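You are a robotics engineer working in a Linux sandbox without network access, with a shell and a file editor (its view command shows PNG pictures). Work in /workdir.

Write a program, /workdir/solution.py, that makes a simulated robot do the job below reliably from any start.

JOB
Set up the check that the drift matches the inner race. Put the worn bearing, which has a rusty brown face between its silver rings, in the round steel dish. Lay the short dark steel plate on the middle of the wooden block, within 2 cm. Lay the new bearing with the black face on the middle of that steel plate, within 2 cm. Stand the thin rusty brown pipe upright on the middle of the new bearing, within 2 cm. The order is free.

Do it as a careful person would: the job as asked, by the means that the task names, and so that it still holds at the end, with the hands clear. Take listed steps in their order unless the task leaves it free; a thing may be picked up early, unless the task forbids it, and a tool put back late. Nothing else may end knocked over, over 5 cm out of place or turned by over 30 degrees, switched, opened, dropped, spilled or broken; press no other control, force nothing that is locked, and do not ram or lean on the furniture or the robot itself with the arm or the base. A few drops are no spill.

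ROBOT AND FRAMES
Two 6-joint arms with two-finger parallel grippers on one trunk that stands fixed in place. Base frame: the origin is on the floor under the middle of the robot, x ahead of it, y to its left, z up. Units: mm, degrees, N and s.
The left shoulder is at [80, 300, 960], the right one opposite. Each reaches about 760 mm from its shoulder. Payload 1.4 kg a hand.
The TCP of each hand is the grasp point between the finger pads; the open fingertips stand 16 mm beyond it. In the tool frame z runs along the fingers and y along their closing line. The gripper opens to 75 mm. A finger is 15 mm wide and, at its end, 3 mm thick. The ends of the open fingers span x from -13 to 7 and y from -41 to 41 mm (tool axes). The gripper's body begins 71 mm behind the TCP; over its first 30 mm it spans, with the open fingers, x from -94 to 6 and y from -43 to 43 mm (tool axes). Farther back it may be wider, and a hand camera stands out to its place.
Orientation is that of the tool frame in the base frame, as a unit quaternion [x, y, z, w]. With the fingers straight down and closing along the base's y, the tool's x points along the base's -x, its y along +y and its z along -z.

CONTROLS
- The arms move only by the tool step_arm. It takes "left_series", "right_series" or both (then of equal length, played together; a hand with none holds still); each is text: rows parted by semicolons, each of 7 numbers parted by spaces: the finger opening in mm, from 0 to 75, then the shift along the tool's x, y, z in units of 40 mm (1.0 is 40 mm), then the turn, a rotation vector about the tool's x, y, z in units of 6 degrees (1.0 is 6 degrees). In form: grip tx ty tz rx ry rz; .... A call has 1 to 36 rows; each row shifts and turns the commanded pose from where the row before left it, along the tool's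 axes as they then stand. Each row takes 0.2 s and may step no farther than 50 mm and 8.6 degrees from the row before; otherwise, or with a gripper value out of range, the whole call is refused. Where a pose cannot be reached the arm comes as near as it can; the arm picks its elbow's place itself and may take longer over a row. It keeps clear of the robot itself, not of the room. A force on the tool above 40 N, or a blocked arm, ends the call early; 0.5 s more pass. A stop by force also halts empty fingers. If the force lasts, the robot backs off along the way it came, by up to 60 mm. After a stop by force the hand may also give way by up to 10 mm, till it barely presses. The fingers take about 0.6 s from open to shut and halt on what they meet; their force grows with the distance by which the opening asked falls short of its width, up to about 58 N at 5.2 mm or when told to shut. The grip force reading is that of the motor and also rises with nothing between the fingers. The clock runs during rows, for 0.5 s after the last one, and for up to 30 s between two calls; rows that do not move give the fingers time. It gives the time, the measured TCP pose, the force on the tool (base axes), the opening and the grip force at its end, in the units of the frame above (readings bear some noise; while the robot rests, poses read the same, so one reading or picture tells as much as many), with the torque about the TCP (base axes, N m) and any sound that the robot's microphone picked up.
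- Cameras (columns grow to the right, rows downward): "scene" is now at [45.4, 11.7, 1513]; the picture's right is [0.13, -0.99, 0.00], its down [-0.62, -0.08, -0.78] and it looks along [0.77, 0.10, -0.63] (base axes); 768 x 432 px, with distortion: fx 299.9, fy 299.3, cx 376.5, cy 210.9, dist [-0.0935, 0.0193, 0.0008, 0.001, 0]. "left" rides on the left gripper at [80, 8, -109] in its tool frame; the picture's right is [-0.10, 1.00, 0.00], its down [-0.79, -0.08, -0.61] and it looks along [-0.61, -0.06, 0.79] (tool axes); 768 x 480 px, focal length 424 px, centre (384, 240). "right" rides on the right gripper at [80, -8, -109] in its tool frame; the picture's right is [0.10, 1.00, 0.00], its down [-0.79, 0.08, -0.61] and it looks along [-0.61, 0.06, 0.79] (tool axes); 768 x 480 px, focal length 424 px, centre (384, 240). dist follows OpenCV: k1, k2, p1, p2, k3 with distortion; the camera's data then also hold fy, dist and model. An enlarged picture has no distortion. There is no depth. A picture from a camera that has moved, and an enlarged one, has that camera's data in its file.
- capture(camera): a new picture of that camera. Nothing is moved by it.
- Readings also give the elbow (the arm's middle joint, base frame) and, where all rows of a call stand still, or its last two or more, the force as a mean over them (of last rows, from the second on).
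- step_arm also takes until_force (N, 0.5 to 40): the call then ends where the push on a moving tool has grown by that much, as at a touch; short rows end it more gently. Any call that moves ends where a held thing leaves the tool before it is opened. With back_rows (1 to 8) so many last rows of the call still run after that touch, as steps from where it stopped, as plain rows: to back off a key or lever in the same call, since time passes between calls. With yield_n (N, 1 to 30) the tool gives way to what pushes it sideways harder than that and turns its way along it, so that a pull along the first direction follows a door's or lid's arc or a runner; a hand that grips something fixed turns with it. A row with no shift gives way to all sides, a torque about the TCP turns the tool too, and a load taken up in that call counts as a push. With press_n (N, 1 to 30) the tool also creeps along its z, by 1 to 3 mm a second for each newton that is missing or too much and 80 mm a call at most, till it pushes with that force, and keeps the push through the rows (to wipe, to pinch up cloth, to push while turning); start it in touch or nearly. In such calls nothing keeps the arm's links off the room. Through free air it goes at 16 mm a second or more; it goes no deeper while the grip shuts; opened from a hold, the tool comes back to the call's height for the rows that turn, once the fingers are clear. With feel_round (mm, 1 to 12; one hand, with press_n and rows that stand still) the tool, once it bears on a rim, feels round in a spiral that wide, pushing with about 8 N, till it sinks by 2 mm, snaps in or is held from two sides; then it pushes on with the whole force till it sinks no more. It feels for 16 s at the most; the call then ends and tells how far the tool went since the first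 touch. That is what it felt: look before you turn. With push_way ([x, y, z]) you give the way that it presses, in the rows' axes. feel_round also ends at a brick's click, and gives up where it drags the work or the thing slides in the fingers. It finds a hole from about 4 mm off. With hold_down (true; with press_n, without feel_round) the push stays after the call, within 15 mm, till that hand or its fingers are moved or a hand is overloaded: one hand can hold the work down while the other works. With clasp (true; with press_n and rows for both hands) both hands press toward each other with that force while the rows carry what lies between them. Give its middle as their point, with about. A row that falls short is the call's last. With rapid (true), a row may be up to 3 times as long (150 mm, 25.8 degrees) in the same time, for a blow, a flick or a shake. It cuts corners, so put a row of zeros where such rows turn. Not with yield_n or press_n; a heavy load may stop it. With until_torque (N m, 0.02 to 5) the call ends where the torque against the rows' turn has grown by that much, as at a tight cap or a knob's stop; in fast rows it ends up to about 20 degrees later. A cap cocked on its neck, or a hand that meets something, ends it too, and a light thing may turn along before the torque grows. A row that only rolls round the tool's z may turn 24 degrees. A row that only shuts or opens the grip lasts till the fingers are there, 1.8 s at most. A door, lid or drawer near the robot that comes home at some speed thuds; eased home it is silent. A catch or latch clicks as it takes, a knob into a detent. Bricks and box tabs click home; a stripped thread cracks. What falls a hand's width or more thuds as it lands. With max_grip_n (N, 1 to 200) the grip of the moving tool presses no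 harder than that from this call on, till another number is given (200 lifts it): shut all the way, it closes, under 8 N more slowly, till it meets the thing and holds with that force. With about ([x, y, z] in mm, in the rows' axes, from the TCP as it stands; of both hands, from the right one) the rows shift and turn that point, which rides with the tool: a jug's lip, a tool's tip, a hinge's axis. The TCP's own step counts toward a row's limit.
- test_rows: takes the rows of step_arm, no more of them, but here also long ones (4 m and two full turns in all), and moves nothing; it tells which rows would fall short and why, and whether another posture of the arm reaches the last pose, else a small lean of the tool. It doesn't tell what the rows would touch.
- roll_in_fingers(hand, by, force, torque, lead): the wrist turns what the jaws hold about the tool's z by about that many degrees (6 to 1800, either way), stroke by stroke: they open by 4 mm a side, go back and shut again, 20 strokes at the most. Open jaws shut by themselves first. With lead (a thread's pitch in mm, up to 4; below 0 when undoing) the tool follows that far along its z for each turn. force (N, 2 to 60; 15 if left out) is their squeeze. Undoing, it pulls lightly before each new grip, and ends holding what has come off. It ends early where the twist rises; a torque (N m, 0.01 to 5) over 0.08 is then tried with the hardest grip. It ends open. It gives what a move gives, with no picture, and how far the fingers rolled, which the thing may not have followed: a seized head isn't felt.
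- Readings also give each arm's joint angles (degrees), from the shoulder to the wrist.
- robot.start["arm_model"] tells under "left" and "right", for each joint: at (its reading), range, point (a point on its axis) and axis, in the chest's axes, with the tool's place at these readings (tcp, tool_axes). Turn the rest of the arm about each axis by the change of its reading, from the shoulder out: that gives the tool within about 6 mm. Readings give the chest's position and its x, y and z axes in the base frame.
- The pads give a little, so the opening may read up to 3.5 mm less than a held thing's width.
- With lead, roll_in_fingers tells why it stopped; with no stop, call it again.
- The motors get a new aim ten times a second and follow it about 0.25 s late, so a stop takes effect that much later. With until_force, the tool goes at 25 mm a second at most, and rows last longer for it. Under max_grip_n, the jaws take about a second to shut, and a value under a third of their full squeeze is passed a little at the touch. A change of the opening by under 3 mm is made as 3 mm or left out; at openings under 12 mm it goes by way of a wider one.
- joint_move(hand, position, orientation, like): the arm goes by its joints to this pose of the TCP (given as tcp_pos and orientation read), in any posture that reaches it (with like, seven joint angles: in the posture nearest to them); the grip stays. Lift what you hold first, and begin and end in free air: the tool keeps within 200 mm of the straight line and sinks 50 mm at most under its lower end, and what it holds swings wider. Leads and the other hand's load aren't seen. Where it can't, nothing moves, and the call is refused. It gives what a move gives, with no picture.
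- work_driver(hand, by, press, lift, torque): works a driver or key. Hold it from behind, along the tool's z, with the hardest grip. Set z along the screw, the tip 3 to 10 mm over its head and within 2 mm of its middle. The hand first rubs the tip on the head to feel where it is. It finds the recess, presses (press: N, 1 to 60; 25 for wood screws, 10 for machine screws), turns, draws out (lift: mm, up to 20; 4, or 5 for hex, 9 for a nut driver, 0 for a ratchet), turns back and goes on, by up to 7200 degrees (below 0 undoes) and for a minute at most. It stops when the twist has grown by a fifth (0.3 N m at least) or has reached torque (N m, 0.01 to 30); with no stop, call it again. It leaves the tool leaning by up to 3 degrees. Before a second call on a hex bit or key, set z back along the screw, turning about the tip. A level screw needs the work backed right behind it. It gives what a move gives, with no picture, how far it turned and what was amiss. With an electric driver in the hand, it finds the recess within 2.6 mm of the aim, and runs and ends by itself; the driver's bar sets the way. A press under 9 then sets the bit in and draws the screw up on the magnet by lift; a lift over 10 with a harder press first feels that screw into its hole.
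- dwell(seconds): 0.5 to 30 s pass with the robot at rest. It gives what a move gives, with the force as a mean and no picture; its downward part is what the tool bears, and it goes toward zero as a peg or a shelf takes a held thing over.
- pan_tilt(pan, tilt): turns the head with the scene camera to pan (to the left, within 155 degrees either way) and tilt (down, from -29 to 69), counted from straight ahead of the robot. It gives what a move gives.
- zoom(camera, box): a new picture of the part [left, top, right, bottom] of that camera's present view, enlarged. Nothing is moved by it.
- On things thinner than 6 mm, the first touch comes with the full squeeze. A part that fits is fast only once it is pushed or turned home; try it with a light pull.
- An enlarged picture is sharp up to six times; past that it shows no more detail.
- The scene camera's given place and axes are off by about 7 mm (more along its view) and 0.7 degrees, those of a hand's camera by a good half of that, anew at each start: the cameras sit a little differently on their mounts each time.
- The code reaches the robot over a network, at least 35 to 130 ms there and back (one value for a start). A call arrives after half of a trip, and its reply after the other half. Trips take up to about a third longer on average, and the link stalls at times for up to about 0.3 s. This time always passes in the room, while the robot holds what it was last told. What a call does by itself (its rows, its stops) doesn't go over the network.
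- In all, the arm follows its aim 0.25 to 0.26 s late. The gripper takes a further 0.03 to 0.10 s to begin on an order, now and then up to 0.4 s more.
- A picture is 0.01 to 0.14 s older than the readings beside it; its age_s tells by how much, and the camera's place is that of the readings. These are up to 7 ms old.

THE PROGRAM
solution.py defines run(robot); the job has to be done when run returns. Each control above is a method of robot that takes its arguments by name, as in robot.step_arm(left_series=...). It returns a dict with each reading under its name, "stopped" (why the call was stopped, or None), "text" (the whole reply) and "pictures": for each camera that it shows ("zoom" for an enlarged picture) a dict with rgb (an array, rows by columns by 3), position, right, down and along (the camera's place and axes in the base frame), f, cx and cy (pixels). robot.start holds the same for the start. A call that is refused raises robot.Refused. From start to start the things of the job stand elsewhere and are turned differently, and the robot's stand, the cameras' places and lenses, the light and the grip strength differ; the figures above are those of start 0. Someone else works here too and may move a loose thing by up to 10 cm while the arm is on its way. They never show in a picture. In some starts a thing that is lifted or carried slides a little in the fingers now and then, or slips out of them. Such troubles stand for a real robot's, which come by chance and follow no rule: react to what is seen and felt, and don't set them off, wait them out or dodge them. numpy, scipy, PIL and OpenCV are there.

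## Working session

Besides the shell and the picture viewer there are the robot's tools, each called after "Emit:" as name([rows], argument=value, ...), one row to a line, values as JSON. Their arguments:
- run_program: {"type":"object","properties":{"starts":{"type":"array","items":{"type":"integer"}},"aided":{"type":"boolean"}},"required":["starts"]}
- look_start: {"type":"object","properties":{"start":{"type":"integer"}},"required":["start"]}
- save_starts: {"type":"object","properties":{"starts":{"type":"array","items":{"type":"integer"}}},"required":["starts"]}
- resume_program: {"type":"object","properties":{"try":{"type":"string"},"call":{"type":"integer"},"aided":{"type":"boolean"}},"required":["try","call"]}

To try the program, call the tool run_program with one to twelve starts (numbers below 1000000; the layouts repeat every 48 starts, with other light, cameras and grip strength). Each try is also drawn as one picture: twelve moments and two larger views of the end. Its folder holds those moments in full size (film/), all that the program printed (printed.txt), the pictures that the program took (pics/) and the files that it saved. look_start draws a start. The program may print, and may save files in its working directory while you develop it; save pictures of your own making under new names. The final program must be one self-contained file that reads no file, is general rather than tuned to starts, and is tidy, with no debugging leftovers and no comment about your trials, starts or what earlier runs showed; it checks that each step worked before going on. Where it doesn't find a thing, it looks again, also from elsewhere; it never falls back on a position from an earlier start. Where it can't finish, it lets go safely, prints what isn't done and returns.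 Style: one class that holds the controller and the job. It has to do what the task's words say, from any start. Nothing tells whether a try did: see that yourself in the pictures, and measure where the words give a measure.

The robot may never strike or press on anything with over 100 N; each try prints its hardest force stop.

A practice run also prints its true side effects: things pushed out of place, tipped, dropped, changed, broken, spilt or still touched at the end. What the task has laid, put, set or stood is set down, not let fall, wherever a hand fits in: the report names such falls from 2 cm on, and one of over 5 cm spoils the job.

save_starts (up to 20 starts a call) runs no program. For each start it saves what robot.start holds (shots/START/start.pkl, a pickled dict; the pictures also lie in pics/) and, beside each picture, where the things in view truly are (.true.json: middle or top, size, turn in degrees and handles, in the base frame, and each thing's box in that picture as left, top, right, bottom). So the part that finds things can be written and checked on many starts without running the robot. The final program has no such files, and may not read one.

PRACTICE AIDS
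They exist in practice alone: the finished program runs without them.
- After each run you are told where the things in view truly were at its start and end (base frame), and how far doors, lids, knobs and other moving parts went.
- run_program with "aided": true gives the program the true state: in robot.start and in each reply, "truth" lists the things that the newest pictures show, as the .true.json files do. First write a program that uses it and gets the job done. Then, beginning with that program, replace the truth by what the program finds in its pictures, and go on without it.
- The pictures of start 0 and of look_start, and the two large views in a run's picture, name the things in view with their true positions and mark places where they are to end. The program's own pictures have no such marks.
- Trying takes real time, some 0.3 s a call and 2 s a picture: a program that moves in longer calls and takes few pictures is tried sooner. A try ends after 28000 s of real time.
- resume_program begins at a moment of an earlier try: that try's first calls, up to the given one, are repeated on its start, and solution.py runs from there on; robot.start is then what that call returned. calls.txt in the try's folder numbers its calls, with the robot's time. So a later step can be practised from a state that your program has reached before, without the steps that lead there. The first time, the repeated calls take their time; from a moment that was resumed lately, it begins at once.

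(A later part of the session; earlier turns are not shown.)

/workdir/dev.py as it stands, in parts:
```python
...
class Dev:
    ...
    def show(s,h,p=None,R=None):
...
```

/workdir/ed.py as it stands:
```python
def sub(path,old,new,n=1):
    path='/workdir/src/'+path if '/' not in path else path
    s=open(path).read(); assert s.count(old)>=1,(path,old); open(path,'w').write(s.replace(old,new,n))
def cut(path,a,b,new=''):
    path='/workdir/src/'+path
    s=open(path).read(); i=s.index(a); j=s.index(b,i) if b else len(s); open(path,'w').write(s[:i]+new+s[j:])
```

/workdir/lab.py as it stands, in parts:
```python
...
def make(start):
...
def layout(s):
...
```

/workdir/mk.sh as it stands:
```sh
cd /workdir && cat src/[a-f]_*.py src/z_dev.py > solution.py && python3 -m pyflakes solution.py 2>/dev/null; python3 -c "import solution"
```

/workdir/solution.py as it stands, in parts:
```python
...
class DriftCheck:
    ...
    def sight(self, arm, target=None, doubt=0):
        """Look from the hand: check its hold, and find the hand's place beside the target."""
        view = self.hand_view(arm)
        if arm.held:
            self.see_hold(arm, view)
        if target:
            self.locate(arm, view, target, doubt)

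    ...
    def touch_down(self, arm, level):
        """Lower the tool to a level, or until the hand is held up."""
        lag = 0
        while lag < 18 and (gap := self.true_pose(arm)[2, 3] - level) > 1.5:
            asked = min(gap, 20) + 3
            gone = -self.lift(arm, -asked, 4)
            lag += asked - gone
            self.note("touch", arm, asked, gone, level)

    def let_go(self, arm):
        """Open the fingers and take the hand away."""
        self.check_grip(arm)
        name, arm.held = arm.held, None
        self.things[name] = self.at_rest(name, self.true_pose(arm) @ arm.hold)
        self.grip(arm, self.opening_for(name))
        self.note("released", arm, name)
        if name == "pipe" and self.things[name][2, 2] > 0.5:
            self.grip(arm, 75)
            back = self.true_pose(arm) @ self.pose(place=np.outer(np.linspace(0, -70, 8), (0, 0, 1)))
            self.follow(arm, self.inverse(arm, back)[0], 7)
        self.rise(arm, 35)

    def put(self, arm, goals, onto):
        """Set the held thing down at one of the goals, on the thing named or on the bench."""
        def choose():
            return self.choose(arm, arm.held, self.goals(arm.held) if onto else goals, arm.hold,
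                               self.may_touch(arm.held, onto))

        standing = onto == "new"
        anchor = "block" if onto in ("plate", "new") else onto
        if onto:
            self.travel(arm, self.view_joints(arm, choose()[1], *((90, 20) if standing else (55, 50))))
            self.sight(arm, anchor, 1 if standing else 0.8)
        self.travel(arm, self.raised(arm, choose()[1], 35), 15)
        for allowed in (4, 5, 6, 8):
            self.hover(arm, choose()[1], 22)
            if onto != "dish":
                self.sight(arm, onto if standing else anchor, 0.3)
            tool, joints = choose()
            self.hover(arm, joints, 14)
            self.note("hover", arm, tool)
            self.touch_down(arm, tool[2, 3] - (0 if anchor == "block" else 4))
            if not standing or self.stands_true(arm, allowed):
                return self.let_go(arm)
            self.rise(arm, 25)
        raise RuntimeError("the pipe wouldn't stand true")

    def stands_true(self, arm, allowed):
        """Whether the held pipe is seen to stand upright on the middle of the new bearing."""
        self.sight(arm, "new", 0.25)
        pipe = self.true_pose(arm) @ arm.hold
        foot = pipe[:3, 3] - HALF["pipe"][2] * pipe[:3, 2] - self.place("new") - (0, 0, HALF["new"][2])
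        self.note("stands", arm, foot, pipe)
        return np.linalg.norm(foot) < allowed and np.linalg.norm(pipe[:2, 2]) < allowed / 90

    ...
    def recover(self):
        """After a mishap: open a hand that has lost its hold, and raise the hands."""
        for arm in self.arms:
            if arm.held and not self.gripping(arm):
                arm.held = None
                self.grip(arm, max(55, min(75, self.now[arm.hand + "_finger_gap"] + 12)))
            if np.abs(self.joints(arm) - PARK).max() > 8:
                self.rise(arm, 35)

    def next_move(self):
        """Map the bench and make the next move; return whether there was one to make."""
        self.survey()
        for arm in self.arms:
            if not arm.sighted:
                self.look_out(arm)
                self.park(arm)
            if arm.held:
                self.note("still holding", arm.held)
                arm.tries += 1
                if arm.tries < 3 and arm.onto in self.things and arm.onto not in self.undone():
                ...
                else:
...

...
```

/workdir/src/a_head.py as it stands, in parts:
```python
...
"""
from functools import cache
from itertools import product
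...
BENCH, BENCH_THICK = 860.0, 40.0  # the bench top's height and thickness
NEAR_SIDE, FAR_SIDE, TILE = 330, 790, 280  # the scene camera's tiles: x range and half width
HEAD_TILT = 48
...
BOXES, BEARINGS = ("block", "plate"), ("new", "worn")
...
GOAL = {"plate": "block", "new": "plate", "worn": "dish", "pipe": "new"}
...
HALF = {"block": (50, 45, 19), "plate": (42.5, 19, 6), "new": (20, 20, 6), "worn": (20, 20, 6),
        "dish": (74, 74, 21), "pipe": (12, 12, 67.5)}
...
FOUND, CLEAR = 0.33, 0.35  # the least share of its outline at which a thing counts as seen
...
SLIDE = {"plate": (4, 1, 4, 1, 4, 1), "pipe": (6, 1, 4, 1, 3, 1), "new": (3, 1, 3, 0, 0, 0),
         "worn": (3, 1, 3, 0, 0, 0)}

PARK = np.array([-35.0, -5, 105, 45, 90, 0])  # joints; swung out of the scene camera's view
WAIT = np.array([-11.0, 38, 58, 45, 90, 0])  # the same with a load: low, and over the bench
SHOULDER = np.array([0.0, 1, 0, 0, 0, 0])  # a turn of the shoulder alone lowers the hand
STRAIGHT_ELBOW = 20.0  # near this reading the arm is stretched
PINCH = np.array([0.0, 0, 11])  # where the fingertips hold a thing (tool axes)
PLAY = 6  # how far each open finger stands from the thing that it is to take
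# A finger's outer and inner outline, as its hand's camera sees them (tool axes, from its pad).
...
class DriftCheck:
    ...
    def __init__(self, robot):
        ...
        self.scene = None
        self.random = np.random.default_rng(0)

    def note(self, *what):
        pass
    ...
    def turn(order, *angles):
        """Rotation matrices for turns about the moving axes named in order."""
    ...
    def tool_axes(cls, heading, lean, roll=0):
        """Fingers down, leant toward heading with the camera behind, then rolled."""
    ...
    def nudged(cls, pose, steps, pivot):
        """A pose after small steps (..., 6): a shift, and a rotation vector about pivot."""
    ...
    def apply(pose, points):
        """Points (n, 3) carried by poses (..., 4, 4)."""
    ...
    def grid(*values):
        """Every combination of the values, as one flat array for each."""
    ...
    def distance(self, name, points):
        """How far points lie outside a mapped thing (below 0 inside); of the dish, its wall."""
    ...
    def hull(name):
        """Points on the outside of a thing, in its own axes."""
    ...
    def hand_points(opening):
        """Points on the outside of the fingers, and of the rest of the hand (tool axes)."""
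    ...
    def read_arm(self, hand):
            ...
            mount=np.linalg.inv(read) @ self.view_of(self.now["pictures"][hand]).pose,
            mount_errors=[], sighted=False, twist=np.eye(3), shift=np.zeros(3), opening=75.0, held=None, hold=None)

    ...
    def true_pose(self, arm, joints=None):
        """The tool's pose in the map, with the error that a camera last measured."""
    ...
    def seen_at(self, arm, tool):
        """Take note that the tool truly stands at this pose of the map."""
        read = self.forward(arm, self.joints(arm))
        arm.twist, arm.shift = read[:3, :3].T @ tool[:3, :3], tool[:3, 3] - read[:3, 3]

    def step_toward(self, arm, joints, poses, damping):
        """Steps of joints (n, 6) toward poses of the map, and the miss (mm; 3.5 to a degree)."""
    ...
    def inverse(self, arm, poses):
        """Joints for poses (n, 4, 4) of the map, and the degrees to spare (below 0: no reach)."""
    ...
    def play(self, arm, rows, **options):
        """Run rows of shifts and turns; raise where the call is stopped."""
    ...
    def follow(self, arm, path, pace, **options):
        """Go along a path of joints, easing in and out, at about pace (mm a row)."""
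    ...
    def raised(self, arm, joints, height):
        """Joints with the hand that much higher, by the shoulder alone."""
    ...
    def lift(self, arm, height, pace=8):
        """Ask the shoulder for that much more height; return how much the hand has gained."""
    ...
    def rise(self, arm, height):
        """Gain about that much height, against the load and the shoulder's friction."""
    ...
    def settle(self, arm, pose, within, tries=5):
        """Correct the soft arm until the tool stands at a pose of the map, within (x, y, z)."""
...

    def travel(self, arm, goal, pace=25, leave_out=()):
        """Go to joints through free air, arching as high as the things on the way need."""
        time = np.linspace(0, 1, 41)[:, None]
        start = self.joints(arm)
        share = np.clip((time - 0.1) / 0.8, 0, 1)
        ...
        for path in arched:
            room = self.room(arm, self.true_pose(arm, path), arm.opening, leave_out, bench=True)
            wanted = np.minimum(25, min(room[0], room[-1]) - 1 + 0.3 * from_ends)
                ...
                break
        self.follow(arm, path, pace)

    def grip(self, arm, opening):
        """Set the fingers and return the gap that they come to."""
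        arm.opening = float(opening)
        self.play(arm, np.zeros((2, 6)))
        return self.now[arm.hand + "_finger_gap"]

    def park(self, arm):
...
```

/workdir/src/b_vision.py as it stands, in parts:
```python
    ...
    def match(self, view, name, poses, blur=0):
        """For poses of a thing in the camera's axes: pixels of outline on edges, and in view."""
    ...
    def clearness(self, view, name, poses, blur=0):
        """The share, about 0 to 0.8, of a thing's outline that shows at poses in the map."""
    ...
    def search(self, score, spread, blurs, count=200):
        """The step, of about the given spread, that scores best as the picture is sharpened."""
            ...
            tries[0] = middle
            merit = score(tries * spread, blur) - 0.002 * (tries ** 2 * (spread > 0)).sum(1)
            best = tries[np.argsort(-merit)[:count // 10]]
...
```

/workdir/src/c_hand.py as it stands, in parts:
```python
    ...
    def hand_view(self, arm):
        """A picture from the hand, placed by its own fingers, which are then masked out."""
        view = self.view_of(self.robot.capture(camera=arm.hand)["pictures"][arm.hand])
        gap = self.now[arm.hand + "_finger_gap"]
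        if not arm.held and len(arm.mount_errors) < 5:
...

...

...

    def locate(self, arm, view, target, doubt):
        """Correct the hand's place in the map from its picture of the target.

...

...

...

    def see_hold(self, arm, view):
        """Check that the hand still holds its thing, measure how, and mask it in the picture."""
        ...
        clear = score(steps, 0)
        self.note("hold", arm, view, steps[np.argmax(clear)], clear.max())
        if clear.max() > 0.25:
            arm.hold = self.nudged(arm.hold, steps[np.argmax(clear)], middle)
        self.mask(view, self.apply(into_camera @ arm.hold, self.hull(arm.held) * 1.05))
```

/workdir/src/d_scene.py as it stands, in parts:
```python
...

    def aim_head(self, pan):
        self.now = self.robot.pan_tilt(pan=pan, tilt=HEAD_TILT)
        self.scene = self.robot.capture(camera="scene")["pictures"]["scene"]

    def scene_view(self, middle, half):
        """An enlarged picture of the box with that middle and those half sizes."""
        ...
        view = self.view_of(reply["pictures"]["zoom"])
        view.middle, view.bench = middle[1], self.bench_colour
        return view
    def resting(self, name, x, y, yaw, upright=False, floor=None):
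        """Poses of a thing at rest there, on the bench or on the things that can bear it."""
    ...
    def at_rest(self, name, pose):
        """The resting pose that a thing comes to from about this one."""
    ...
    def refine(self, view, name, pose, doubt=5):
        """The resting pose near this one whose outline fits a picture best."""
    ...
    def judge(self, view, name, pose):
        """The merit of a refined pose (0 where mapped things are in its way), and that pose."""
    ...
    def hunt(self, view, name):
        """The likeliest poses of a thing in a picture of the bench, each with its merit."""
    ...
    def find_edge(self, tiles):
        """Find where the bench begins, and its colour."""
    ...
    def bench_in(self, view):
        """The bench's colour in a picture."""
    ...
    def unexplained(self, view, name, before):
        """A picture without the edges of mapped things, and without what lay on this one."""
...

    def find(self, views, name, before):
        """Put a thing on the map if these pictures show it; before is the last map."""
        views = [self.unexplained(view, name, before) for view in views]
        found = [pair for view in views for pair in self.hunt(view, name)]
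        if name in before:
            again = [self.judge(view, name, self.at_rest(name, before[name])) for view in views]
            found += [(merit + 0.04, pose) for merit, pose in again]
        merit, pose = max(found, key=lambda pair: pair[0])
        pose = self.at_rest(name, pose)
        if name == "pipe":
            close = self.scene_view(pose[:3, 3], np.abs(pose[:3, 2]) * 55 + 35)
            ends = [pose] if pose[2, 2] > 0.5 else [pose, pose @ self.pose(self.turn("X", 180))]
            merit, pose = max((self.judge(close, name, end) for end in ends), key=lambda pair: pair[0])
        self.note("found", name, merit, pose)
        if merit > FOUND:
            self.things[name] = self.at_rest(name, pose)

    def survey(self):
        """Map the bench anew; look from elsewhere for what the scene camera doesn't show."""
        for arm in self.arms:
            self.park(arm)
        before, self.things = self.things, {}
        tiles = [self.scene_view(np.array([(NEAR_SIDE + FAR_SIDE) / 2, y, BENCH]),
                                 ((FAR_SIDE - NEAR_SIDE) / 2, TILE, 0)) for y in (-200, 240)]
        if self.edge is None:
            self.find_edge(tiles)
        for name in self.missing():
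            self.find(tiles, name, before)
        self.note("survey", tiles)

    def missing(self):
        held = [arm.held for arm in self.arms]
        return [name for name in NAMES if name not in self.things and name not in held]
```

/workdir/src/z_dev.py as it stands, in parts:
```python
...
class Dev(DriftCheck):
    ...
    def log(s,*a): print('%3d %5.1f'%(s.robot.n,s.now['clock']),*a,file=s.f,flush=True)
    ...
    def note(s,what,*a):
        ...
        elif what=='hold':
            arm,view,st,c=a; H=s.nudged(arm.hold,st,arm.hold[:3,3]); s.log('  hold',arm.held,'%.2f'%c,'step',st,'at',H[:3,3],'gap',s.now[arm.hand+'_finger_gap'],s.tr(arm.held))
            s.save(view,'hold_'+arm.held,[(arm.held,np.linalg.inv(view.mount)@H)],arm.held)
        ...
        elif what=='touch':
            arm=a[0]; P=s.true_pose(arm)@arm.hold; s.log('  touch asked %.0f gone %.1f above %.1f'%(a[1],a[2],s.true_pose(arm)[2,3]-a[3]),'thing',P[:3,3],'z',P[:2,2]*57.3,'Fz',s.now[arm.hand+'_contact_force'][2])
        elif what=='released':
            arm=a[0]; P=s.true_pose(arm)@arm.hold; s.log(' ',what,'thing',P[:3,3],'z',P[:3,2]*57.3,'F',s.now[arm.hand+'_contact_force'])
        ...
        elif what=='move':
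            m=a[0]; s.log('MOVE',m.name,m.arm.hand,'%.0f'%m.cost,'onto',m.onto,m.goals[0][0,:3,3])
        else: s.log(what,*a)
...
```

```bash
cd /workdir && rm -rf src_v2 && cp -r src src_v2 && cat > src/e_plan.py <<'E'

    # ---------------------------------------------------------------- planning

    def room(self, arm, poses, opening, leave_out=(), bench=False):
        """The least distance from the hand, and what it holds, to the mapped things.

        The fingers and their load may touch the things in leave_out, and the bench unless it is
        asked for; the rest of the hand may touch nothing."""
        fingers, rest = self.hand_points(opening)
        if arm.held:
            fingers = np.vstack([fingers, self.apply(arm.hold, self.hull(arm.held))])
        fingers, rest = self.apply(poses, fingers), self.apply(poses, rest)
        gaps = [rest[..., 2] - BENCH] + ([fingers[..., 2] - BENCH] if bench else [])
        for name in self.things:
            gaps.append(self.distance(name, rest))
            if name not in leave_out:
                gaps.append(self.distance(name, fingers))
        return np.min([gap.min(-1) for gap in gaps], 0)

    def rate(self, arm, poses, opening, leave_out, margin=2.5):
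        """Joints for tool poses that are come down to from above, and a cost (inf: no way)."""
        joints, spare = self.inverse(arm, poses)
        cost = np.full(len(poses), np.inf)
        ok = spare > 2 * margin
        if ok.any():
            room = np.min([self.room(arm, self.true_pose(arm, joints[ok] - lift * SHOULDER),
                                     opening, leave_out) for lift in (0, 2)], 0)
            cost[ok] = np.where(room < margin - 3, np.inf,
                                np.maximum(0, 18 - room) ** 2 / 15
                                + np.maximum(0, 22 - spare[ok]) ** 2 / 40
                                + np.abs(joints[ok, 4] - 90) / 30 + np.abs(joints[ok, 5]) / 60)
        return joints, cost

    @staticmethod
    def opening_for(name):
        return 2 * (HALF[name][1] + (10 if name == "pipe" else PLAY))

    def holds(self, name):
        """The ways to hold a thing, as its poses in the tool's axes, and a cost for each.

        In each, the fingertips reach down to what the thing lies on."""
        if name == "pipe":
            heading, lean, along = self.grid((0, 180), range(-40, 41, 10), (0, -32))
        elif name == "plate":
            heading, lean, along = self.grid((0, 180), range(12, 52, 3), (-14, 0, 14))
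        else:
            heading, lean, along = self.grid([0], range(15, 52, 3), [0])
        thing = self.resting(name, 0.0, 0.0, 0.0, floor=0)
        axes = self.tool_axes(heading, lean)
        tools = self.pose(axes, np.outer(along, (1, 0, 0)) - axes @ PINCH)
        tools[:, 2, 3] -= self.apply(tools, TIPS)[..., 2].min(1)
        cost = np.abs(along) / (12 if name == "pipe" else 4) + np.abs(lean) / 25
        return np.linalg.inv(tools) @ thing, cost

    def standing_cost(self, arm, holds):
        """How well holds serve to stand the pipe: the hand's camera has to look down on its foot."""
        foot = self.apply(np.linalg.inv(arm.mount) @ holds, -np.diag(HALF["pipe"])[2:])[:, 0]
        slope = np.degrees(np.arcsin(-holds[:, 2, 2]))
        in_sight = (holds[:, 0, 2] < 0) & (foot[:, 1] / foot[:, 2] > -0.48) & (slope > 15)
        return np.where(in_sight, 3 * np.maximum(0, 30 - slope), np.inf)

    def alike(self, name, pose):
        """Poses that do as well as this one, or nearly, for the fingers; and a cost for each."""
        if name == "pipe" and pose[2, 2] < 0.5:
            spin = np.array([-12.0, -6, 0, 6, 12])
            return pose @ self.pose(self.turn("Z", spin)), spin ** 2 / 50
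        if name == "plate":
            yaw, aside = self.grid((-8, 0, 8), (-3, 0, 3))
            return (pose @ self.pose(self.turn("Z", yaw), np.outer(aside, (0, 1, 0))),
                    np.abs(yaw) / 2 + np.abs(aside))
        yaw = np.arange(0, 360, 10)
        return pose @ self.pose(self.turn("Z", yaw)), np.zeros(len(yaw))

    def goals(self, arm, name):
        """The poses at which a thing may be set down for the job, and a cost for each.

        For more reach it may come a little toward the arm, and meet its place edge first."""
        support = self.things[GOAL[name]]
        toward = arm.points[0] - support[:3, 3]
        if name == "new":
            toward = support[:3, 0] * (support[:3, 0] @ toward)
        most_shift, most_tilt = LEEWAY[name]
        shift, tilt, yaw = self.grid((0, 0.5, 1) if most_shift else [0],
                                     (-1, -0.5, 0, 0.5, 1) if most_tilt else [0], range(0, 360, 10))
        x, y = (support[:2, 3] + np.outer(shift * most_shift, toward[:2]) / np.hypot(*toward[:2])).T
        poses = self.resting(name, x, y, yaw, upright=True)
        poses[:, 2, 3] += HALF[name][0] * np.radians(np.abs(tilt) * most_tilt)
        return poses @ self.pose(self.turn("Y", tilt * most_tilt)), 10 * shift ** 2 + 6 * np.abs(tilt)

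    def reach(self, arm, name, choices, holds, leave_out, margin=2.5):
        """Tool poses, joints and costs for each choice of a thing's pose and each hold."""
        poses, extra = choices
        tools = (poses[:, None] @ np.linalg.inv(holds)).reshape(-1, 4, 4)
        joints, cost = self.rate(arm, tools, self.opening_for(name), leave_out, margin)
        return tools, joints, cost.reshape(len(poses), -1) + extra[:, None]

    def is_free(self, name, poses, gap):
        """Whether a thing at these poses is well on the bench, and that far from the others."""
        points = np.concatenate([self.apply(poses, self.hull(name)), poses[:, None, :3, 3]], 1)
        free = points[..., 0].min(1) > self.edge + 25
        for other in self.things.keys() - {name}:
            free &= self.distance(other, points).min(1) > gap
            free &= np.linalg.norm(poses[:, :2, 3] - self.place(other)[:2], axis=1) > HALF[other][1]
        return free

    def free_spots(self, name):
        """Resting poses on the free parts of the bench."""
        yaws = [0] if name in BEARINGS else range(0, 360, 20)
        x, y, yaw = self.grid(self.edge + np.array([50, 85, 120]), range(-350, 351, 50), yaws)
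        spots = self.resting(name, x, y, yaw, floor=BENCH)
        return spots[self.is_free(name, spots, 25)]

    def spot_costs(self, name, spots, holds):
        """The cost of having a thing at each spot, by arm, spot and hold."""
        poses = np.array([poses[extra == 0] for poses, extra in
                          (self.alike(name, spot) for spot in spots)]).reshape(-1, 4, 4)
        costs = [self.reach(arm, name, (poses, np.zeros(len(poses))), holds, (name,))[2]
                 for arm in self.arms]
        return np.reshape(costs, (len(self.arms), len(spots), -1, len(holds))).min(2)

    def plan(self, name, ready):
        """A thing's next move: its cost, the arm, each hold's cost, and a spot (None: its goal).

        Where no one hold serves both ends, the thing goes by way of free spots, for new holds.
        A thing whose place isn't ready only goes to a free spot."""
        holds, effort = self.holds(name)
        effort = effort + self.random.uniform(0, 3 * self.mishaps[name], len(holds))
        take = np.array([self.reach(arm, name, self.alike(name, self.things[name]), holds,
                                    self.under(name))[2].min(0) for arm in self.arms]) + effort
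        give, spot = np.full(take.shape, np.inf), None
        if ready:
            give = np.array([self.reach(arm, name, self.goals(arm, name), holds,
                                        self.may_touch(name, GOAL[name]))[2].min(0)
                             + (self.standing_cost(arm, holds) if name == "pipe" else 0)
                             for arm in self.arms])
        if (take + give).min() > 30 and np.isfinite(take).any():
            spots = self.free_spots(name)
            there = self.spot_costs(name, spots, holds)
            onward = give if ready else np.zeros(take.shape)
            for _ in range(2):
                from_spot = REGRASP + (there + (onward + effort)[:, None]).min((0, 2))
                onward = np.minimum(onward, (there + from_spot[:, None]).min(1))
            from_spot += np.linalg.norm(spots[:, :3, 3] - self.place(name), axis=1) / 40
            total = (take[:, None] + there + from_spot[:, None]).min((0, 2))
            best = np.argmin(total)
            if total[best] < (take + give).min():
                give, spot = there[:, best] + from_spot[best], spots[best]
        hand = np.argmin((take + give).min(1))
        return SimpleNamespace(name=name, cost=(take + give).min(), arm=self.arms[hand],
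                               onward=effort + give[hand], spot=spot)

    def choose(self, arm, name, choices, holds, leave_out, onward=0):
        """The tool's pose, the joints and the hold for the best of a thing's poses and holds."""
        tools, joints, cost = self.reach(arm, name, choices, holds, leave_out, margin=0.5)
        cost = (cost + onward).ravel() + np.abs(joints - self.joints(arm)).sum(1) / 50
        best = np.argmin(cost)
        if not np.isfinite(cost[best]):
            arm.onto = None
            raise RuntimeError(f"the {arm.hand} hand has no way to go on with the {name}")
        return tools[best], joints[best], holds[best % len(holds)]

    def plan_drag(self, name):
        """A way to draw a thing to where it can be taken: cost, arm, fingertip pose and shift."""
        way, length = self.grid(range(0, 360, 30), (30, 45, 60, 80, 110))
        shifts = self.turn("Z", way)[:, :, 0] * length[:, None]
        spots, halfway = (self.pose(place=part * shifts) @ self.things[name] for part in (1, 0.5))
        free = self.is_free(name, spots, 10) & self.is_free(name, halfway, 0)
        best = SimpleNamespace(name=name, cost=np.inf)
        if not free.any():
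            return best
        shifts, after = shifts[free], self.spot_costs(name, spots[free], self.holds(name)[0])
        top = self.place(name) + (0, 0, HALF[name][0 if name == "pipe" else 2])
        for arm in self.arms:
            toward = top - arm.points[0]
            swing, lean, roll = self.grid(range(-30, 31, 10), range(20, 71, 5), range(-90, 91, 15))
            axes = self.tool_axes(self.heading(toward) + swing, lean, roll)
            tips = axes @ TIPS.T
            lowest = tips[np.arange(len(tips)), :, tips[:, 2].argmin(1)]
            tools = self.pose(axes, top - lowest - 3 * toward / np.linalg.norm(toward))
            first = self.rate(arm, tools, 0, (name,))[1] + np.abs(roll) / 30
            tools, first = tools[np.argsort(first)[:30]], np.sort(first)[:30]
            ends = (self.pose(place=shifts)[:, None] @ tools).reshape(-1, 4, 4)
            last = self.rate(arm, ends, 0, (name,))[1].reshape(len(shifts), -1)
            cost = first + last + (after.min((0, 2)) + np.linalg.norm(shifts, axis=1) / 8)[:, None]
            shift, tool = np.unravel_index(np.argmin(cost), cost.shape)
            if cost.min() < best.cost:
                best = SimpleNamespace(name=name, cost=cost.min(), arm=arm, tool=tools[tool],
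                                       shift=shifts[shift])
        return best

    @staticmethod
    def may_touch(name, onto):
        """What the fingers may come close to as they set a thing down."""
        return (name,) if onto in (None, "dish") else (name, onto)

    def foot(self, name):
        """The point straight under a thing's middle, on what it lies on."""
        return self.place(name) - (0, 0, np.abs(self.things[name][2, :3]) @ HALF[name])

    def under(self, name):
        """A thing, and the things that it lies on."""
        below = self.foot(name) - (0, 0, 2)
        return (name, *(other for other in self.things if self.distance(other, below) < 0))

    def load(self, name):
        """The things that lie on a thing."""
        return {other for other in self.things if name in self.under(other)[1:]}

    def view_joints(self, arm, joints, back, up, pitch=0):
        """Joints that draw the hand back from a pose, raise and pitch it, for its camera to look."""
        tool = self.true_pose(arm, joints) @ self.pose(self.turn("Y", pitch))
        behind = tool[:3, 0] * 0.6 - tool[:3, 2] * 0.8
        behind[2] = 0
        tool[:3, 3] += back * behind / np.linalg.norm(behind)
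        for height in (up, up / 2, 0):
            higher, spare = self.inverse(arm, self.pose(place=(0, 0, height)) @ tool[None])
            if spare[0] > 3:
                joints = higher[0]
                break
        return self.raised(arm, joints, up - height)
E
cat > src/f_job.py <<'E'

    # ---------------------------------------------------------------- handling

    def gap(self, arm):
        return self.now[arm.hand + "_finger_gap"]

    def check_grip(self, arm):
        if self.gap(arm) < 8:
            raise RuntimeError(f"the {arm.held} has left the {arm.hand} hand")

    def sight(self, arm, target=None, doubt=0):
        """Look from the hand: check its hold, and find the hand's place beside the target."""
        view = self.hand_view(arm)
        if arm.held:
            self.see_hold(arm, view)
        if target:
            self.locate(arm, view, target, doubt)

    def hover(self, arm, joints, height):
        above = self.raised(arm, joints, height)
        self.settle(arm, self.true_pose(arm, above), (1.5, 1.5, 4), 4)

    def approach(self, arm, name, choose):
        """Bring the hand just over a thing, looking from afar and from near by.

        Each look changes the map, so choose gives the tool's pose and the joints anew."""
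        self.travel(arm, self.view_joints(arm, choose()[1], 45, 65))
        self.sight(arm, name, min(1.4, 0.8 + 0.2 * self.mishaps[name]))
        self.travel(arm, self.raised(arm, choose()[1], 40), 12)
        self.hover(arm, choose()[1], 32)
        self.sight(arm, name, 0.3)
        choice = choose()
        self.hover(arm, choice[1], 24)
        return choice

    def touch_down(self, arm, level):
        """Lower the tool to a level, or until the hand is held up."""
        lag = 0
        while lag < 18 and (gap := self.true_pose(arm)[2, 3] - level) > 1.5:
            asked = min(gap, 20) + 3
            gone = -self.lift(arm, -asked, 4)
            lag += asked - gone
            self.note("touch", arm, asked, gone, level)

    def pick(self, arm, name, onward):
        """Take a thing up; onward is what each of its holds will cost later on."""
        holds = self.holds(name)[0]
        arm.opening = self.opening_for(name)
        tool, _, hold = self.approach(arm, name, lambda: self.choose(
            arm, name, self.alike(name, self.things[name]), holds, self.under(name), onward))
        self.lift(arm, 0.8 * (tool - self.true_pose(arm))[2, 3], 5)
        self.settle(arm, tool, (2, 2, 2))
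        if self.place(name)[2] < BENCH + 15:
            self.touch_down(arm, tool[2, 3] - (8 if name == "pipe" else 4))
        self.note("closing", arm, tool)
        there = self.true_pose(arm)
        if there[2, 3] > tool[2, 3] + 7:
            raise RuntimeError(f"the fingers were held up above the {name}")
        if not -5 < self.grip(arm, 0) - 2 * HALF[name][1] < 3:
            self.grip(arm, self.opening_for(name))
            raise RuntimeError(f"the fingers didn't close on the {name}")
        there[2, 3] = tool[2, 3]
        arm.held, arm.hold = name, hold.copy()
        arm.hold[::2, 3] = (np.linalg.inv(there) @ self.things.pop(name))[::2, 3]
        self.rise(arm, 25)
        self.sight(arm)

    def drag(self, arm, name, tool, shift):
        """Draw a thing over the bench with the shut fingertips on its top."""
        contact = tool[:3, 3] - self.place(name)

        def choose():
            tool[:3, 3] = self.place(name) + contact
            joints, spare = self.inverse(arm, tool[None])
            if spare[0] < 0:
                raise RuntimeError(f"the {name} is out of the {arm.hand} hand's reach")
            return tool, joints[0]

        arm.opening = 30.0
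        self.approach(arm, name, choose)
        self.grip(arm, 0)
        self.lift(arm, 0.7 * (tool - self.true_pose(arm))[2, 3], 5)
        self.settle(arm, self.pose(place=(0, 0, 4)) @ tool, (2, 2, 3))
        self.note("closing", arm, tool)
        axes = self.true_pose(arm)[:3, :3]
        rows = np.zeros((5 + int(np.linalg.norm(shift) / 4), 6))
        rows[5:, :3] = shift @ axes / 40 / (len(rows) - 5)
        self.play(arm, rows, press_n=6, push_way=(-axes[2]).tolist())
        self.note("closing", arm, tool)
        self.rise(arm, 35)

    def let_go(self, arm):
        """Open the fingers and take the hand away."""
        self.check_grip(arm)
        name, arm.held = arm.held, None
        self.things[name] = self.at_rest(name, self.true_pose(arm) @ arm.hold)
        self.grip(arm, self.opening_for(name))
        self.note("released", arm, name)
        if name == "pipe" and self.things[name][2, 2] > 0.5:
            self.grip(arm, 75)
            back = self.true_pose(arm) @ self.pose(place=np.outer(np.linspace(0, -70, 8), (0, 0, 1)))
            self.follow(arm, self.inverse(arm, back)[0], 7)
        self.rise(arm, 35)

    def put(self, arm):
        """Set the held thing down in its place for the job."""
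        name, onto = arm.held, GOAL[arm.held]
        anchor = "dish" if onto == "dish" else "block"

        def choose():
            return self.choose(arm, name, self.goals(arm, name), arm.hold[None],
                               self.may_touch(name, onto))

        if name == "pipe":
            slope = np.degrees(np.arcsin(-arm.hold[2, 2]))
            self.travel(arm, self.view_joints(arm, choose()[1], 90, 25, 43 - slope))
        else:
            self.travel(arm, self.view_joints(arm, choose()[1], 55, 50))
        self.sight(arm, anchor, min(1.4, 0.9 + 0.2 * self.mishaps[name]))
        self.travel(arm, self.raised(arm, choose()[1], 35), 15)
        for allowed in (5, 6, 7, 9):
            self.hover(arm, choose()[1], 20)
            if onto != "dish":
                self.sight(arm, onto if name == "pipe" else anchor, 0.3)
            tool, joints, _ = choose()
            self.hover(arm, joints, 13)
            self.note("hover", arm, tool)
            self.touch_down(arm, tool[2, 3] - (4 if onto == "dish" else 0))
            if name != "pipe" or self.stands_true(arm, allowed):
                return self.let_go(arm)
            self.rise(arm, 22)
        raise RuntimeError("the pipe wouldn't stand true")

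    def stands_true(self, arm, allowed):
        """Whether the held pipe is seen to stand upright on the middle of the new bearing."""
        self.sight(arm, "new", 0.25)
        pipe = self.true_pose(arm) @ arm.hold
        foot = pipe[:3, 3] - HALF["pipe"][2] * pipe[:3, 2] - self.place("new") - (0, 0, HALF["new"][2])
        self.note("stands", arm, foot, pipe)
        return np.linalg.norm(foot) < allowed and np.linalg.norm(pipe[:2, 2]) < allowed / 90

    def put_aside(self, arm, spot=None):
        """Lay the held thing on this spot of the bench, or on the best of the free ones."""
        spots = self.free_spots(arm.held) if spot is None else [spot]
        choices = [np.concatenate(part) for part in zip(*(self.alike(arm.held, s) for s in spots))]
        tool, joints, _ = self.choose(arm, arm.held, choices, arm.hold[None], (arm.held,))
        self.travel(arm, self.raised(arm, joints, 35), 15)
        self.hover(arm, joints, 16)
        self.note("hover", arm, tool)
        self.touch_down(arm, tool[2, 3] - 10)
        self.let_go(arm)

    # ---------------------------------------------------------------- the job

    def is_placed(self, name):
        """Whether a thing is seen in its place. One that is hard to take again has more leeway."""
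        if name not in self.things or GOAL[name] not in self.things:
            return False
        off_middle = np.linalg.norm((self.place(name) - self.place(GOAL[name]))[:2])
        if name == "worn":
            return off_middle < 60
        allowed = 18 if name == "pipe" or self.load(name) else 14
        return (off_middle < allowed and GOAL[name] in self.under(name)
                and self.things[name][2, 2] > 0.5)

    def undone(self):
        """The things that aren't in their places, or lie on one that isn't."""
        undone = []
        for name in GOAL:
            if GOAL[name] in undone or not self.is_placed(name):
                undone.append(name)
        return undone

    def is_ready(self, name):
        """Whether a thing's place is ready for it."""
        onto = GOAL[name]
        return onto in self.things and onto not in self.undone() and not self.load(onto) - {name}

    def recover(self):
        """After a mishap: open a hand that has lost its hold, and raise the hands."""
        for arm in self.arms:
            if arm.held and self.gap(arm) < 8:
                name, arm.held = arm.held, None
                self.grip(arm, self.opening_for(name))
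            if np.abs(self.joints(arm) - PARK).max() > 8:
                self.rise(arm, 35)

    def next_move(self):
        """Map the bench and make the next move; return whether there was one to make."""
        self.survey()
        for arm in self.arms:
            if arm.held:
                self.note("still holding", arm.held)
                self.busy_with, arm.tries = arm.held, arm.tries + 1
                if arm.tries < 3 and arm.onto and self.is_ready(arm.held):
                    self.put(arm)
                else:
                    self.put_aside(arm)
                return True
        for arm in self.arms:
            if not arm.mount_errors and "block" in self.things:
                self.locate(arm, self.look_at(arm, self.place("block"), 90, 130), "block", 1.3)
                self.park(arm)
        free = [name for name in self.undone() if name in self.things and not self.load(name)
                and self.moves[name] < MOST_MOVES]
        astray = [name for name in free if self.foot(name)[2] > BENCH + 5]
        ready = [name for name in free if name not in astray and self.is_ready(name)]
        # What lies astray on another thing goes first; the pipe goes last, as it is easily upset.
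        for names in ([] if self.missing() else astray, set(ready) - {"pipe"}, set(ready) & {"pipe"}):
            if self.move_one(sorted(names)):
                return True
        return False

    def move_one(self, names):
        """Move the one of these things that is easiest to move; return whether one could be."""
        moves = [self.plan(name, self.is_ready(name)) for name in names]
        if not any(np.isfinite(move.cost) for move in moves):
            moves = [self.plan_drag(name) for name in names if self.place(name)[2] < BENCH + 15]
        move = min(moves, key=lambda move: move.cost + 10 * self.mishaps[move.name], default=None)
        if move is None or not np.isfinite(move.cost):
            return False
        self.note("move", move)
        arm, self.busy_with = move.arm, move.name
        self.moves[move.name] += 1
        if hasattr(move, "shift"):
            self.drag(arm, move.name, move.tool, move.shift)
            return True
        arm.onto, arm.tries = GOAL[move.name] if move.spot is None else None, 0
        self.pick(arm, move.name, move.onward)
        if arm.onto:
            self.put(arm)
        else:
            self.put_aside(arm, move.spot)
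        return True

    def run(self):
        """Do the job, one checked move after another."""
        shaken = True
        for _ in range(MOST_MOVES * len(GOAL) + 8):
            try:
                if shaken:
                    self.recover()
                shaken = False
                if not self.next_move():
                    break
            except (RuntimeError, self.robot.Refused) as trouble:
                print(f"Looking again: {trouble}.")
                self.mishaps[self.busy_with] += 1
                shaken = True
        for name in self.undone():
            print(f"Not done: the {name} isn't seen in its place on the {GOAL[name]}.")
E
python3 - <<'E'
from ed import *
sub('a_head.py','from functools import cache','from collections import Counter\nfrom functools import cache')
sub('a_head.py','''"worn": (3, 1, 3, 0, 0, 0)}
''','''"worn": (3, 1, 3, 0, 0, 0)}
# How far off the middle (mm) and how tilted (degrees) a thing may be set down, for more reach.
LEEWAY = {"plate": (8, 6), "new": (8, 10), "worn": (25, 10), "pipe": (0, 0)}
REGRASP = 10  # the cost of laying a thing down to take it anew
MOST_MOVES = 9  # how often one thing is moved before it is given up
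''')
sub('a_head.py','''PLAY = 6 ''','''TIPS = np.array([(7, -2, 17.5), (7, 2, 17.5), (-9, -2, 17), (-9, 2, 17)])  # the shut tips' corners
PLAY = 6 ''')
sub('a_head.py','''        self.random = np.random.default_rng(0)
''','''        self.random = np.random.default_rng(0)
        self.moves, self.mishaps, self.busy_with = Counter(), Counter(), None
''')
sub('a_head.py','''            mount_errors=[], sighted=False, twist=np.eye(3), shift=np.zeros(3), opening=75.0, held=None, hold=None)''',
'''            mount_errors=[], errors=[], twist=np.eye(3), shift=np.zeros(3),
            opening=75.0, held=None, hold=None, onto=None, tries=0)''')
sub('a_head.py','''tool[:3, 3] - read[:3, 3]
''','''tool[:3, 3] - read[:3, 3]
        arm.errors.insert(0, (self.joints(arm), arm.twist, arm.shift))
''')
sub('a_head.py','''        self.follow(arm, path, pace)

''','''        self.follow(arm, path, pace)
        if arm.errors and np.abs(goal - start).max() > 35:
            _, arm.twist, arm.shift = min(arm.errors, key=lambda seen: np.abs(seen[0] - goal).sum())

''')
sub('a_head.py','''        """Go to joints through free air, arching as high as the things on the way need."""''',
'''        """Go to joints through free air, arching as high as the things on the way need.

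        After a long way, the arm's error is taken to be the one seen in the nearest posture."""''')
sub('a_head.py','def travel(self, arm, goal, pace=25, leave_out=()):','def travel(self, arm, goal, pace=25):')
sub('a_head.py','arm.opening, leave_out, bench=True)','arm.opening, bench=True)')
sub('a_head.py','return self.now[arm.hand + "_finger_gap"]','return self.gap(arm)')
sub('b_vision.py','0.002 * (tries','0.004 * (tries')
sub('c_hand.py','gap = self.now[arm.hand + "_finger_gap"]','gap = self.gap(arm)')
sub('c_hand.py','''        self.note("hold", arm, view, steps[np.argmax(clear)], clear.max())
        if clear.max() > 0.25:
            arm.hold = self.nudged(arm.hold, steps[np.argmax(clear)], middle)
''','''        step = steps[np.argmax(clear)]
        self.note("hold", arm, view, step, clear.max())
        if clear.max() > 0.25:  # a small step may be the picture's noise, and counts in part
            trust = np.clip(np.linalg.norm(step / np.maximum(SLIDE[arm.held], 2)) / 2, 0.5, 1)
            arm.hold = self.nudged(arm.hold, trust * step, middle)
''')
sub('c_hand.py','''    def locate(self''','''    def look_at(self, arm, point, back, height):
        """A picture from a hand that is held that far before a point, and that high."""
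        toward = point - arm.points[0]
        reach = np.linalg.norm(toward[:2])
        place = arm.points[0] + toward * min(reach - back, 500) / reach
        place[2] = BENCH + height
        joints, _ = self.inverse(arm, self.pose(self.tool_axes([self.heading(toward)], 28), place))
        self.travel(arm, joints[0])
        view = self.hand_view(arm)
        view.middle, view.sharper = point[1], False
        view.bench = self.bench_in(view)
        return view

    def locate(self''')
sub('d_scene.py','''    def aim_head(self, pan):
        self.now = self.robot.pan_tilt(pan=pan, tilt=HEAD_TILT)
        self.scene = self.robot.capture(camera="scene")["pictures"]["scene"]

''','')
sub('d_scene.py','view.middle, view.bench = middle[1], self.bench_colour','view.middle, view.bench, view.sharper = middle[1], self.bench_colour, True')
cut('d_scene.py','    def find(self','    def missing','''    def find(self, views, name, before):
        """Put a thing on the map if these pictures show it; before is the last map."""
        views = [self.unexplained(view, name, before) for view in views]
        found = [(*pair, view) for view in views for pair in self.hunt(view, name)]
        if name in before:
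            covered = any(GOAL.get(other) == name and np.linalg.norm((pose - before[name])[:2, 3]) < 20
                          for other, pose in before.items())
            for view in views:
                merit, pose = self.judge(view, name, self.at_rest(name, before[name]))
                found.append((merit + (0.1 if covered else 0.04), pose, view))
        merit, pose, view = max(found, key=lambda find: find[0])
        pose = self.at_rest(name, pose)
        if name == "pipe":
            if view.sharper:
                view = self.scene_view(pose[:3, 3], np.abs(pose[:3, 2]) * 55 + 35)
            ends = [pose] if pose[2, 2] > 0.5 else [pose, pose @ self.pose(self.turn("X", 180))]
            merit, pose = max((self.judge(view, name, end) for end in ends), key=lambda pair: pair[0])
        self.note("found", name, merit, pose)
        if merit > FOUND:
            self.things[name] = self.at_rest(name, pose)
        return merit > FOUND

    def draw_map(self, sources, before):
        """Map each thing from the first of these sets of pictures that shows it."""
        self.things = {}
        for name in self.missing():
            any(self.find(views, name, before) for views in sources)

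    def survey(self):
        """Map the bench anew; the free hands look for what the scene camera doesn't show."""
        for arm in self.arms:
            self.park(arm)
        if self.scene is None:
            self.now = self.robot.pan_tilt(pan=0, tilt=HEAD_TILT)
            self.scene = self.robot.capture(camera="scene")["pictures"]["scene"]
        tiles = [self.scene_view(np.array([(NEAR_SIDE + FAR_SIDE) / 2, y, BENCH]),
                                 ((FAR_SIDE - NEAR_SIDE) / 2, TILE, 0)) for y in (-200, 240)]
        if self.edge is None:
            self.find_edge(tiles)
        before = self.things
        self.draw_map([tiles], before)
        self.note("survey", tiles)
        if self.missing():
            views = []
            for arm in self.arms:
                for part in () if arm.held else (1.3, 0):
                    point = np.array([self.edge + 120, part * arm.points[0, 1], BENCH])
                    views.append(self.look_at(arm, point, 210, 250))
                self.park(arm)
            self.draw_map([tiles, views], before)
            self.note("survey", views)

''')
sub('z_dev.py',"m=a[0]; s.log('MOVE',m.name,m.arm.hand,'%.0f'%m.cost,'onto',m.onto,m.goals[0][0,:3,3])",
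 "m=a[0]; s.log('MOVE',m.name,m.arm.hand,'%.0f'%m.cost,('DRAG',m.shift) if hasattr(m,'shift') else 'goal' if m.spot is None else ('via',m.spot[:2,3],s.heading(m.spot[:3,2 if m.name=='pipe' else 0]).round()))")
sub('z_dev.py',"arm=a[0]; P=s.true_pose(arm)@arm.hold; s.log('  touch","arm=a[0]; P=s.true_pose(arm)@(arm.hold if arm.held else np.eye(4)); s.log('  touch")
E
cat > feas.py <<'E'
from lab import *
import sys
def setup(s):
    s0=pickle.load(open('shots/%d/start.pkl'%s,'rb')); J=make(s0); T=layout(s); J.scene=s0['pictures']['scene']
    P=T['pipe']; T['pipe']=J.resting('pipe',P[0,3],P[1,3],J.heading(P[:3,2]),floor=BENCH); J.things=T; J.edge=P[0,3]-47
    return J
def ang(t): return np.degrees(np.arccos(np.clip(-t[2,2],-1,1)))
def simulate(J,n):
    out=[]
    for k in range(4):
        m=J.plan(n,True)
        if not np.isfinite(m.cost):
            d=J.plan_drag(n)
            if not np.isfinite(d.cost): out.append(n+':NONE'); break
            out.append('%s:DRAG %s%.0f L%.0f %s'%(n[:2],d.arm.hand[0],d.cost,ang(d.tool),d.shift[:2].round())); J.things[n][:3,3]+=d.shift; continue
        a=m.arm; t,q,h=J.choose(a,n,J.alike(n,J.things[n]),J.holds(n)[0],J.under(n),m.onward)
        x='%s:%s%.0f L%.0f r%.0f e%.0f'%(n[:2],a.hand[0],m.cost,ang(t),J.room(a,t[None],J.opening_for(n),J.under(n))[0],q[2])
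        if m.spot is None:
            t,q,_=J.choose(a,n,J.goals(a,n),h[None],J.may_touch(n,GOAL[n])); G=t@h
            out.append(x+'>L%.0f e%.0f o%.0f'%(ang(t),q[2],np.linalg.norm((G[:3,3]-J.place(GOAL[n]))[:2]))); J.things[n]=J.at_rest(n,G); return out
        G=m.spot; out.append(x+' VIA(%.0f,%.0f,%.0f)'%(G[0,3]-J.edge,G[1,3],J.heading(G[:3,2 if n=='pipe' else 0]))); J.things[n]=G
    J.things[n]=J.resting(n,*J.place(GOAL[n])[:2],0.,upright=True); return out
if __name__=='__main__':
  for s in (map(int,sys.argv[2:]) if sys.argv[2:] else range(48)):
    J=setup(s); out=[]; t0=time.time()
    for n in ('plate','new','worn','pipe'):
        if n not in sys.argv[1]: J.things[n]=J.resting(n,*J.place(GOAL[n])[:2],0.,upright=True)
        else: out+=simulate(J,n)
    print(s,'|'.join(out),'%.0fs'%(time.time()-t0),flush=True)
E
sh mk.sh; export OMP_NUM_THREADS=1; (python3 feas.py plate,new,worn,pipe 0 6 15 21 28 30 > v/f1.txt 2>&1 &); python3 feas.py plate,new,worn,pipe 39 41 46 47 7 43; sleep 3; cat v/f1.txt
```

```text
39 pl:r7 L42 r12 e54>L42 e44 o0|ne:r3 L45 r18 e70>L45 e50 o0|wo:DRAG r15 L55 [-60.   0.]|wo:r19 L48 r13 e47>L58 e39 o0|pi:r28 L40 r38 e96 VIA(50,-350,100)|pi:r7 L31 r27 e62>L59 e73 o0 4s
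41 pl:r8 L42 r19 e50>L42 e46 o0|ne:r3 L42 r30 e68>L42 e43 o0|wo:r38 L51 r9 e23 VIA(85,0,0)|wo:l2 L39 r40 e40>L39 e56 o0|pi:r27 L40 r38 e96 VIA(50,-350,100)|pi:r7 L31 r27 e62>L59 e75 o0 4s
46 pl:r5 L45 r26 e56>L45 e47 o0|ne:r3 L45 r26 e58>L45 e44 o0|wo:DRAG l7 L55 [-26.  15.]|wo:l5 L48 r18 e41>L48 e82 o0|pi:r23 L40 r38 e94 VIA(50,-250,-100)|pi:r7 L31 r27 e62>L59 e70 o0 4s
47 pl:r6 L30 r13 e60>L30 e40 o0|ne:r3 L33 r21 e63>L33 e47 o0|wo:r3 L45 r17 e57>L45 e46 o0|pi:r20 L10 r28 e61 VIA(50,-300,-100)|pi:r6 L30 r27 e70>L59 e92 o0 5s
7 pl:r4 L33 r18 e63>L33 e47 o0|ne:r6 L42 r13 e56>L42 e68 o0|wo:r19 L51 r9 e46>L56 e42 o0|pi:r20 L10 r44 e61 VIA(50,-300,-100)|pi:r7 L30 r27 e70>L59 e90 o0 5s
43 pl:l4 L36 r31 e46>L36 e40 o0|ne:l3 L39 r23 e95>L39 e48 o0|wo:l2 L33 r19 e41>L33 e80 o0|pi:r21 L20 r60 e74 VIA(50,-250,-100)|pi:r7 L30 r27 e75>L59 e48 o0 5s
0 pl:r3 L36 r26 e45>L36 e42 o0|ne:r4 L42 r16 e44>L42 e58 o0|wo:l3 L45 r26 e39>L45 e90 o0|pi:r20 L20 r60 e79 VIA(50,-250,-100)|pi:r7 L30 r27 e75>L59 e83 o0 5s
6 pl:l4 L48 r18 e49>L48 e46 o0|ne:l3 L48 r18 e90>L48 e43 o0|wo:l3 L45 r26 e47>L45 e76 o0|pi:r50 L40 r38 e91 VIA(50,-200,-100)|pi:r35 L20 r35 e44>L69 e44 o0 3s
15 pl:r10 L39 r12 e56>L39 e40 o0|ne:r4 L42 r14 e44>L42 e47 o0|wo:DRAG l8 L55 [-26.  15.]|wo:l6 L48 r18 e36>L48 e78 o0|pi:r23 L40 r38 e96 VIA(50,-250,-100)|pi:r7 L31 r27 e62>L59 e77 o0 5s
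21 pl:l16 L51 r11 e47>L51 e42 o0|ne:r7 L48 r18 e36>L53 e38 o0|wo:l9 L51 r11 e42>L46 e76 o0|pi:r23 L40 r38 e94 VIA(50,-200,-100)|pi:r8 L30 r27 e53>L59 e46 o0 2s
28 pl:r4 L30 r23 e68>L30 e41 o0|ne:r3 L33 r20 e61>L33 e48 o0|wo:l10 L51 r11 e39>L46 e87 o0|pi:r20 L10 r26 e61 VIA(50,-300,-100)|pi:r6 L30 r27 e70>L59 e92 o0 5s
30 pl:r4 L27 r14 e76>L27 e40 o0|ne:r3 L33 r34 e48>L33 e56 o0|wo:l1 L30 r27 e52>L30 e91 o0|pi:r18 L0 r65 e83 VIA(50,-250,-80)|pi:r6 L30 r27 e94>L59 e97 o0 9s
```

```bash
cd /workdir && python3 - <<'E'
from ed import *
cut('c_hand.py','    def look_at','    def see_hold','''    def look_at(self, arm, point, back, height):
        """A picture from a hand held that far before a point and that high, placed in the map."""
        toward = point - arm.points[0]
        reach = np.linalg.norm(toward[:2])
        place = arm.points[0] + toward * min(reach - back, 500) / reach
        place[2] = BENCH + height
        joints, _ = self.inverse(arm, self.pose(self.tool_axes([self.heading(toward)], 28), place))
        self.travel(arm, joints[0])
        view = self.hand_view(arm)
        if self.things:
            nearest = min(self.things, key=lambda name: np.linalg.norm(self.place(name) - point))
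            self.locate(arm, view, nearest, 1.3)
        view.middle, view.sharper = point[1], False
        view.bench = self.bench_in(view)
        return view

    def locate(self, arm, view, target, doubt):
        """Correct the hand's place in the map from its picture; return whether the target showed.

        All things near by are fitted together; the map may be stretched a little about the target."""
        pivot = self.place(target)
        names = [name for name in self.things if np.linalg.norm(self.place(name) - pivot) < 230]

        def score(steps, blur):
            into_camera, total = np.linalg.inv(self.nudged(view.pose, steps[:, :6], pivot)), 0
            for name in names:
                stretch = self.pose(place=steps[:, 6:] * (self.place(name) - pivot))
                on_edges, in_view = self.match(view, name, into_camera @ stretch @ self.things[name],
                                               blur)
                total = total + (1 if name == target else 0.4) * on_edges / (in_view + 150)
            return total

        spread = (*(doubt * np.array([12, 12, 8, 2.5, 2.5, 2.5])), 0.015, 0.012, 0)
        blurs = (8, 5, 3, 2, 1, 0, 0) if doubt > 0.5 else (4, 2, 1, 0, 0)
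        steps = np.array([self.search(score, spread, blurs, 250) for _ in range(3)])
        unfitted = view.pose
        view.pose = self.nudged(view.pose, steps[np.argmax(score(steps, 0)), :6], pivot)
        seen = self.refine(view, target, self.things[target], 2)
        clear = self.clearness(view, target, seen[None])[0]
        if clear > CLEAR:
            self.seen_at(arm, view.pose @ np.linalg.inv(view.mount))
            self.things[target] = seen
        self.note("located", arm, view, target, clear)
        if clear <= CLEAR:
            view.pose = unfitted
        return clear > CLEAR

''')
sub('f_job.py','''        if target:
            self.locate(arm, view, target, doubt)
''','''        if target and not self.locate(arm, view, target, doubt):
            raise RuntimeError(f"the {target} isn't seen where it was")
''')
sub('f_job.py','''                self.locate(arm, self.look_at(arm, self.place("block"), 90, 130), "block", 1.3)
''','''                self.look_at(arm, self.place("block"), 90, 130)
''')
E
sh mk.sh
```

```text
(no output)
```

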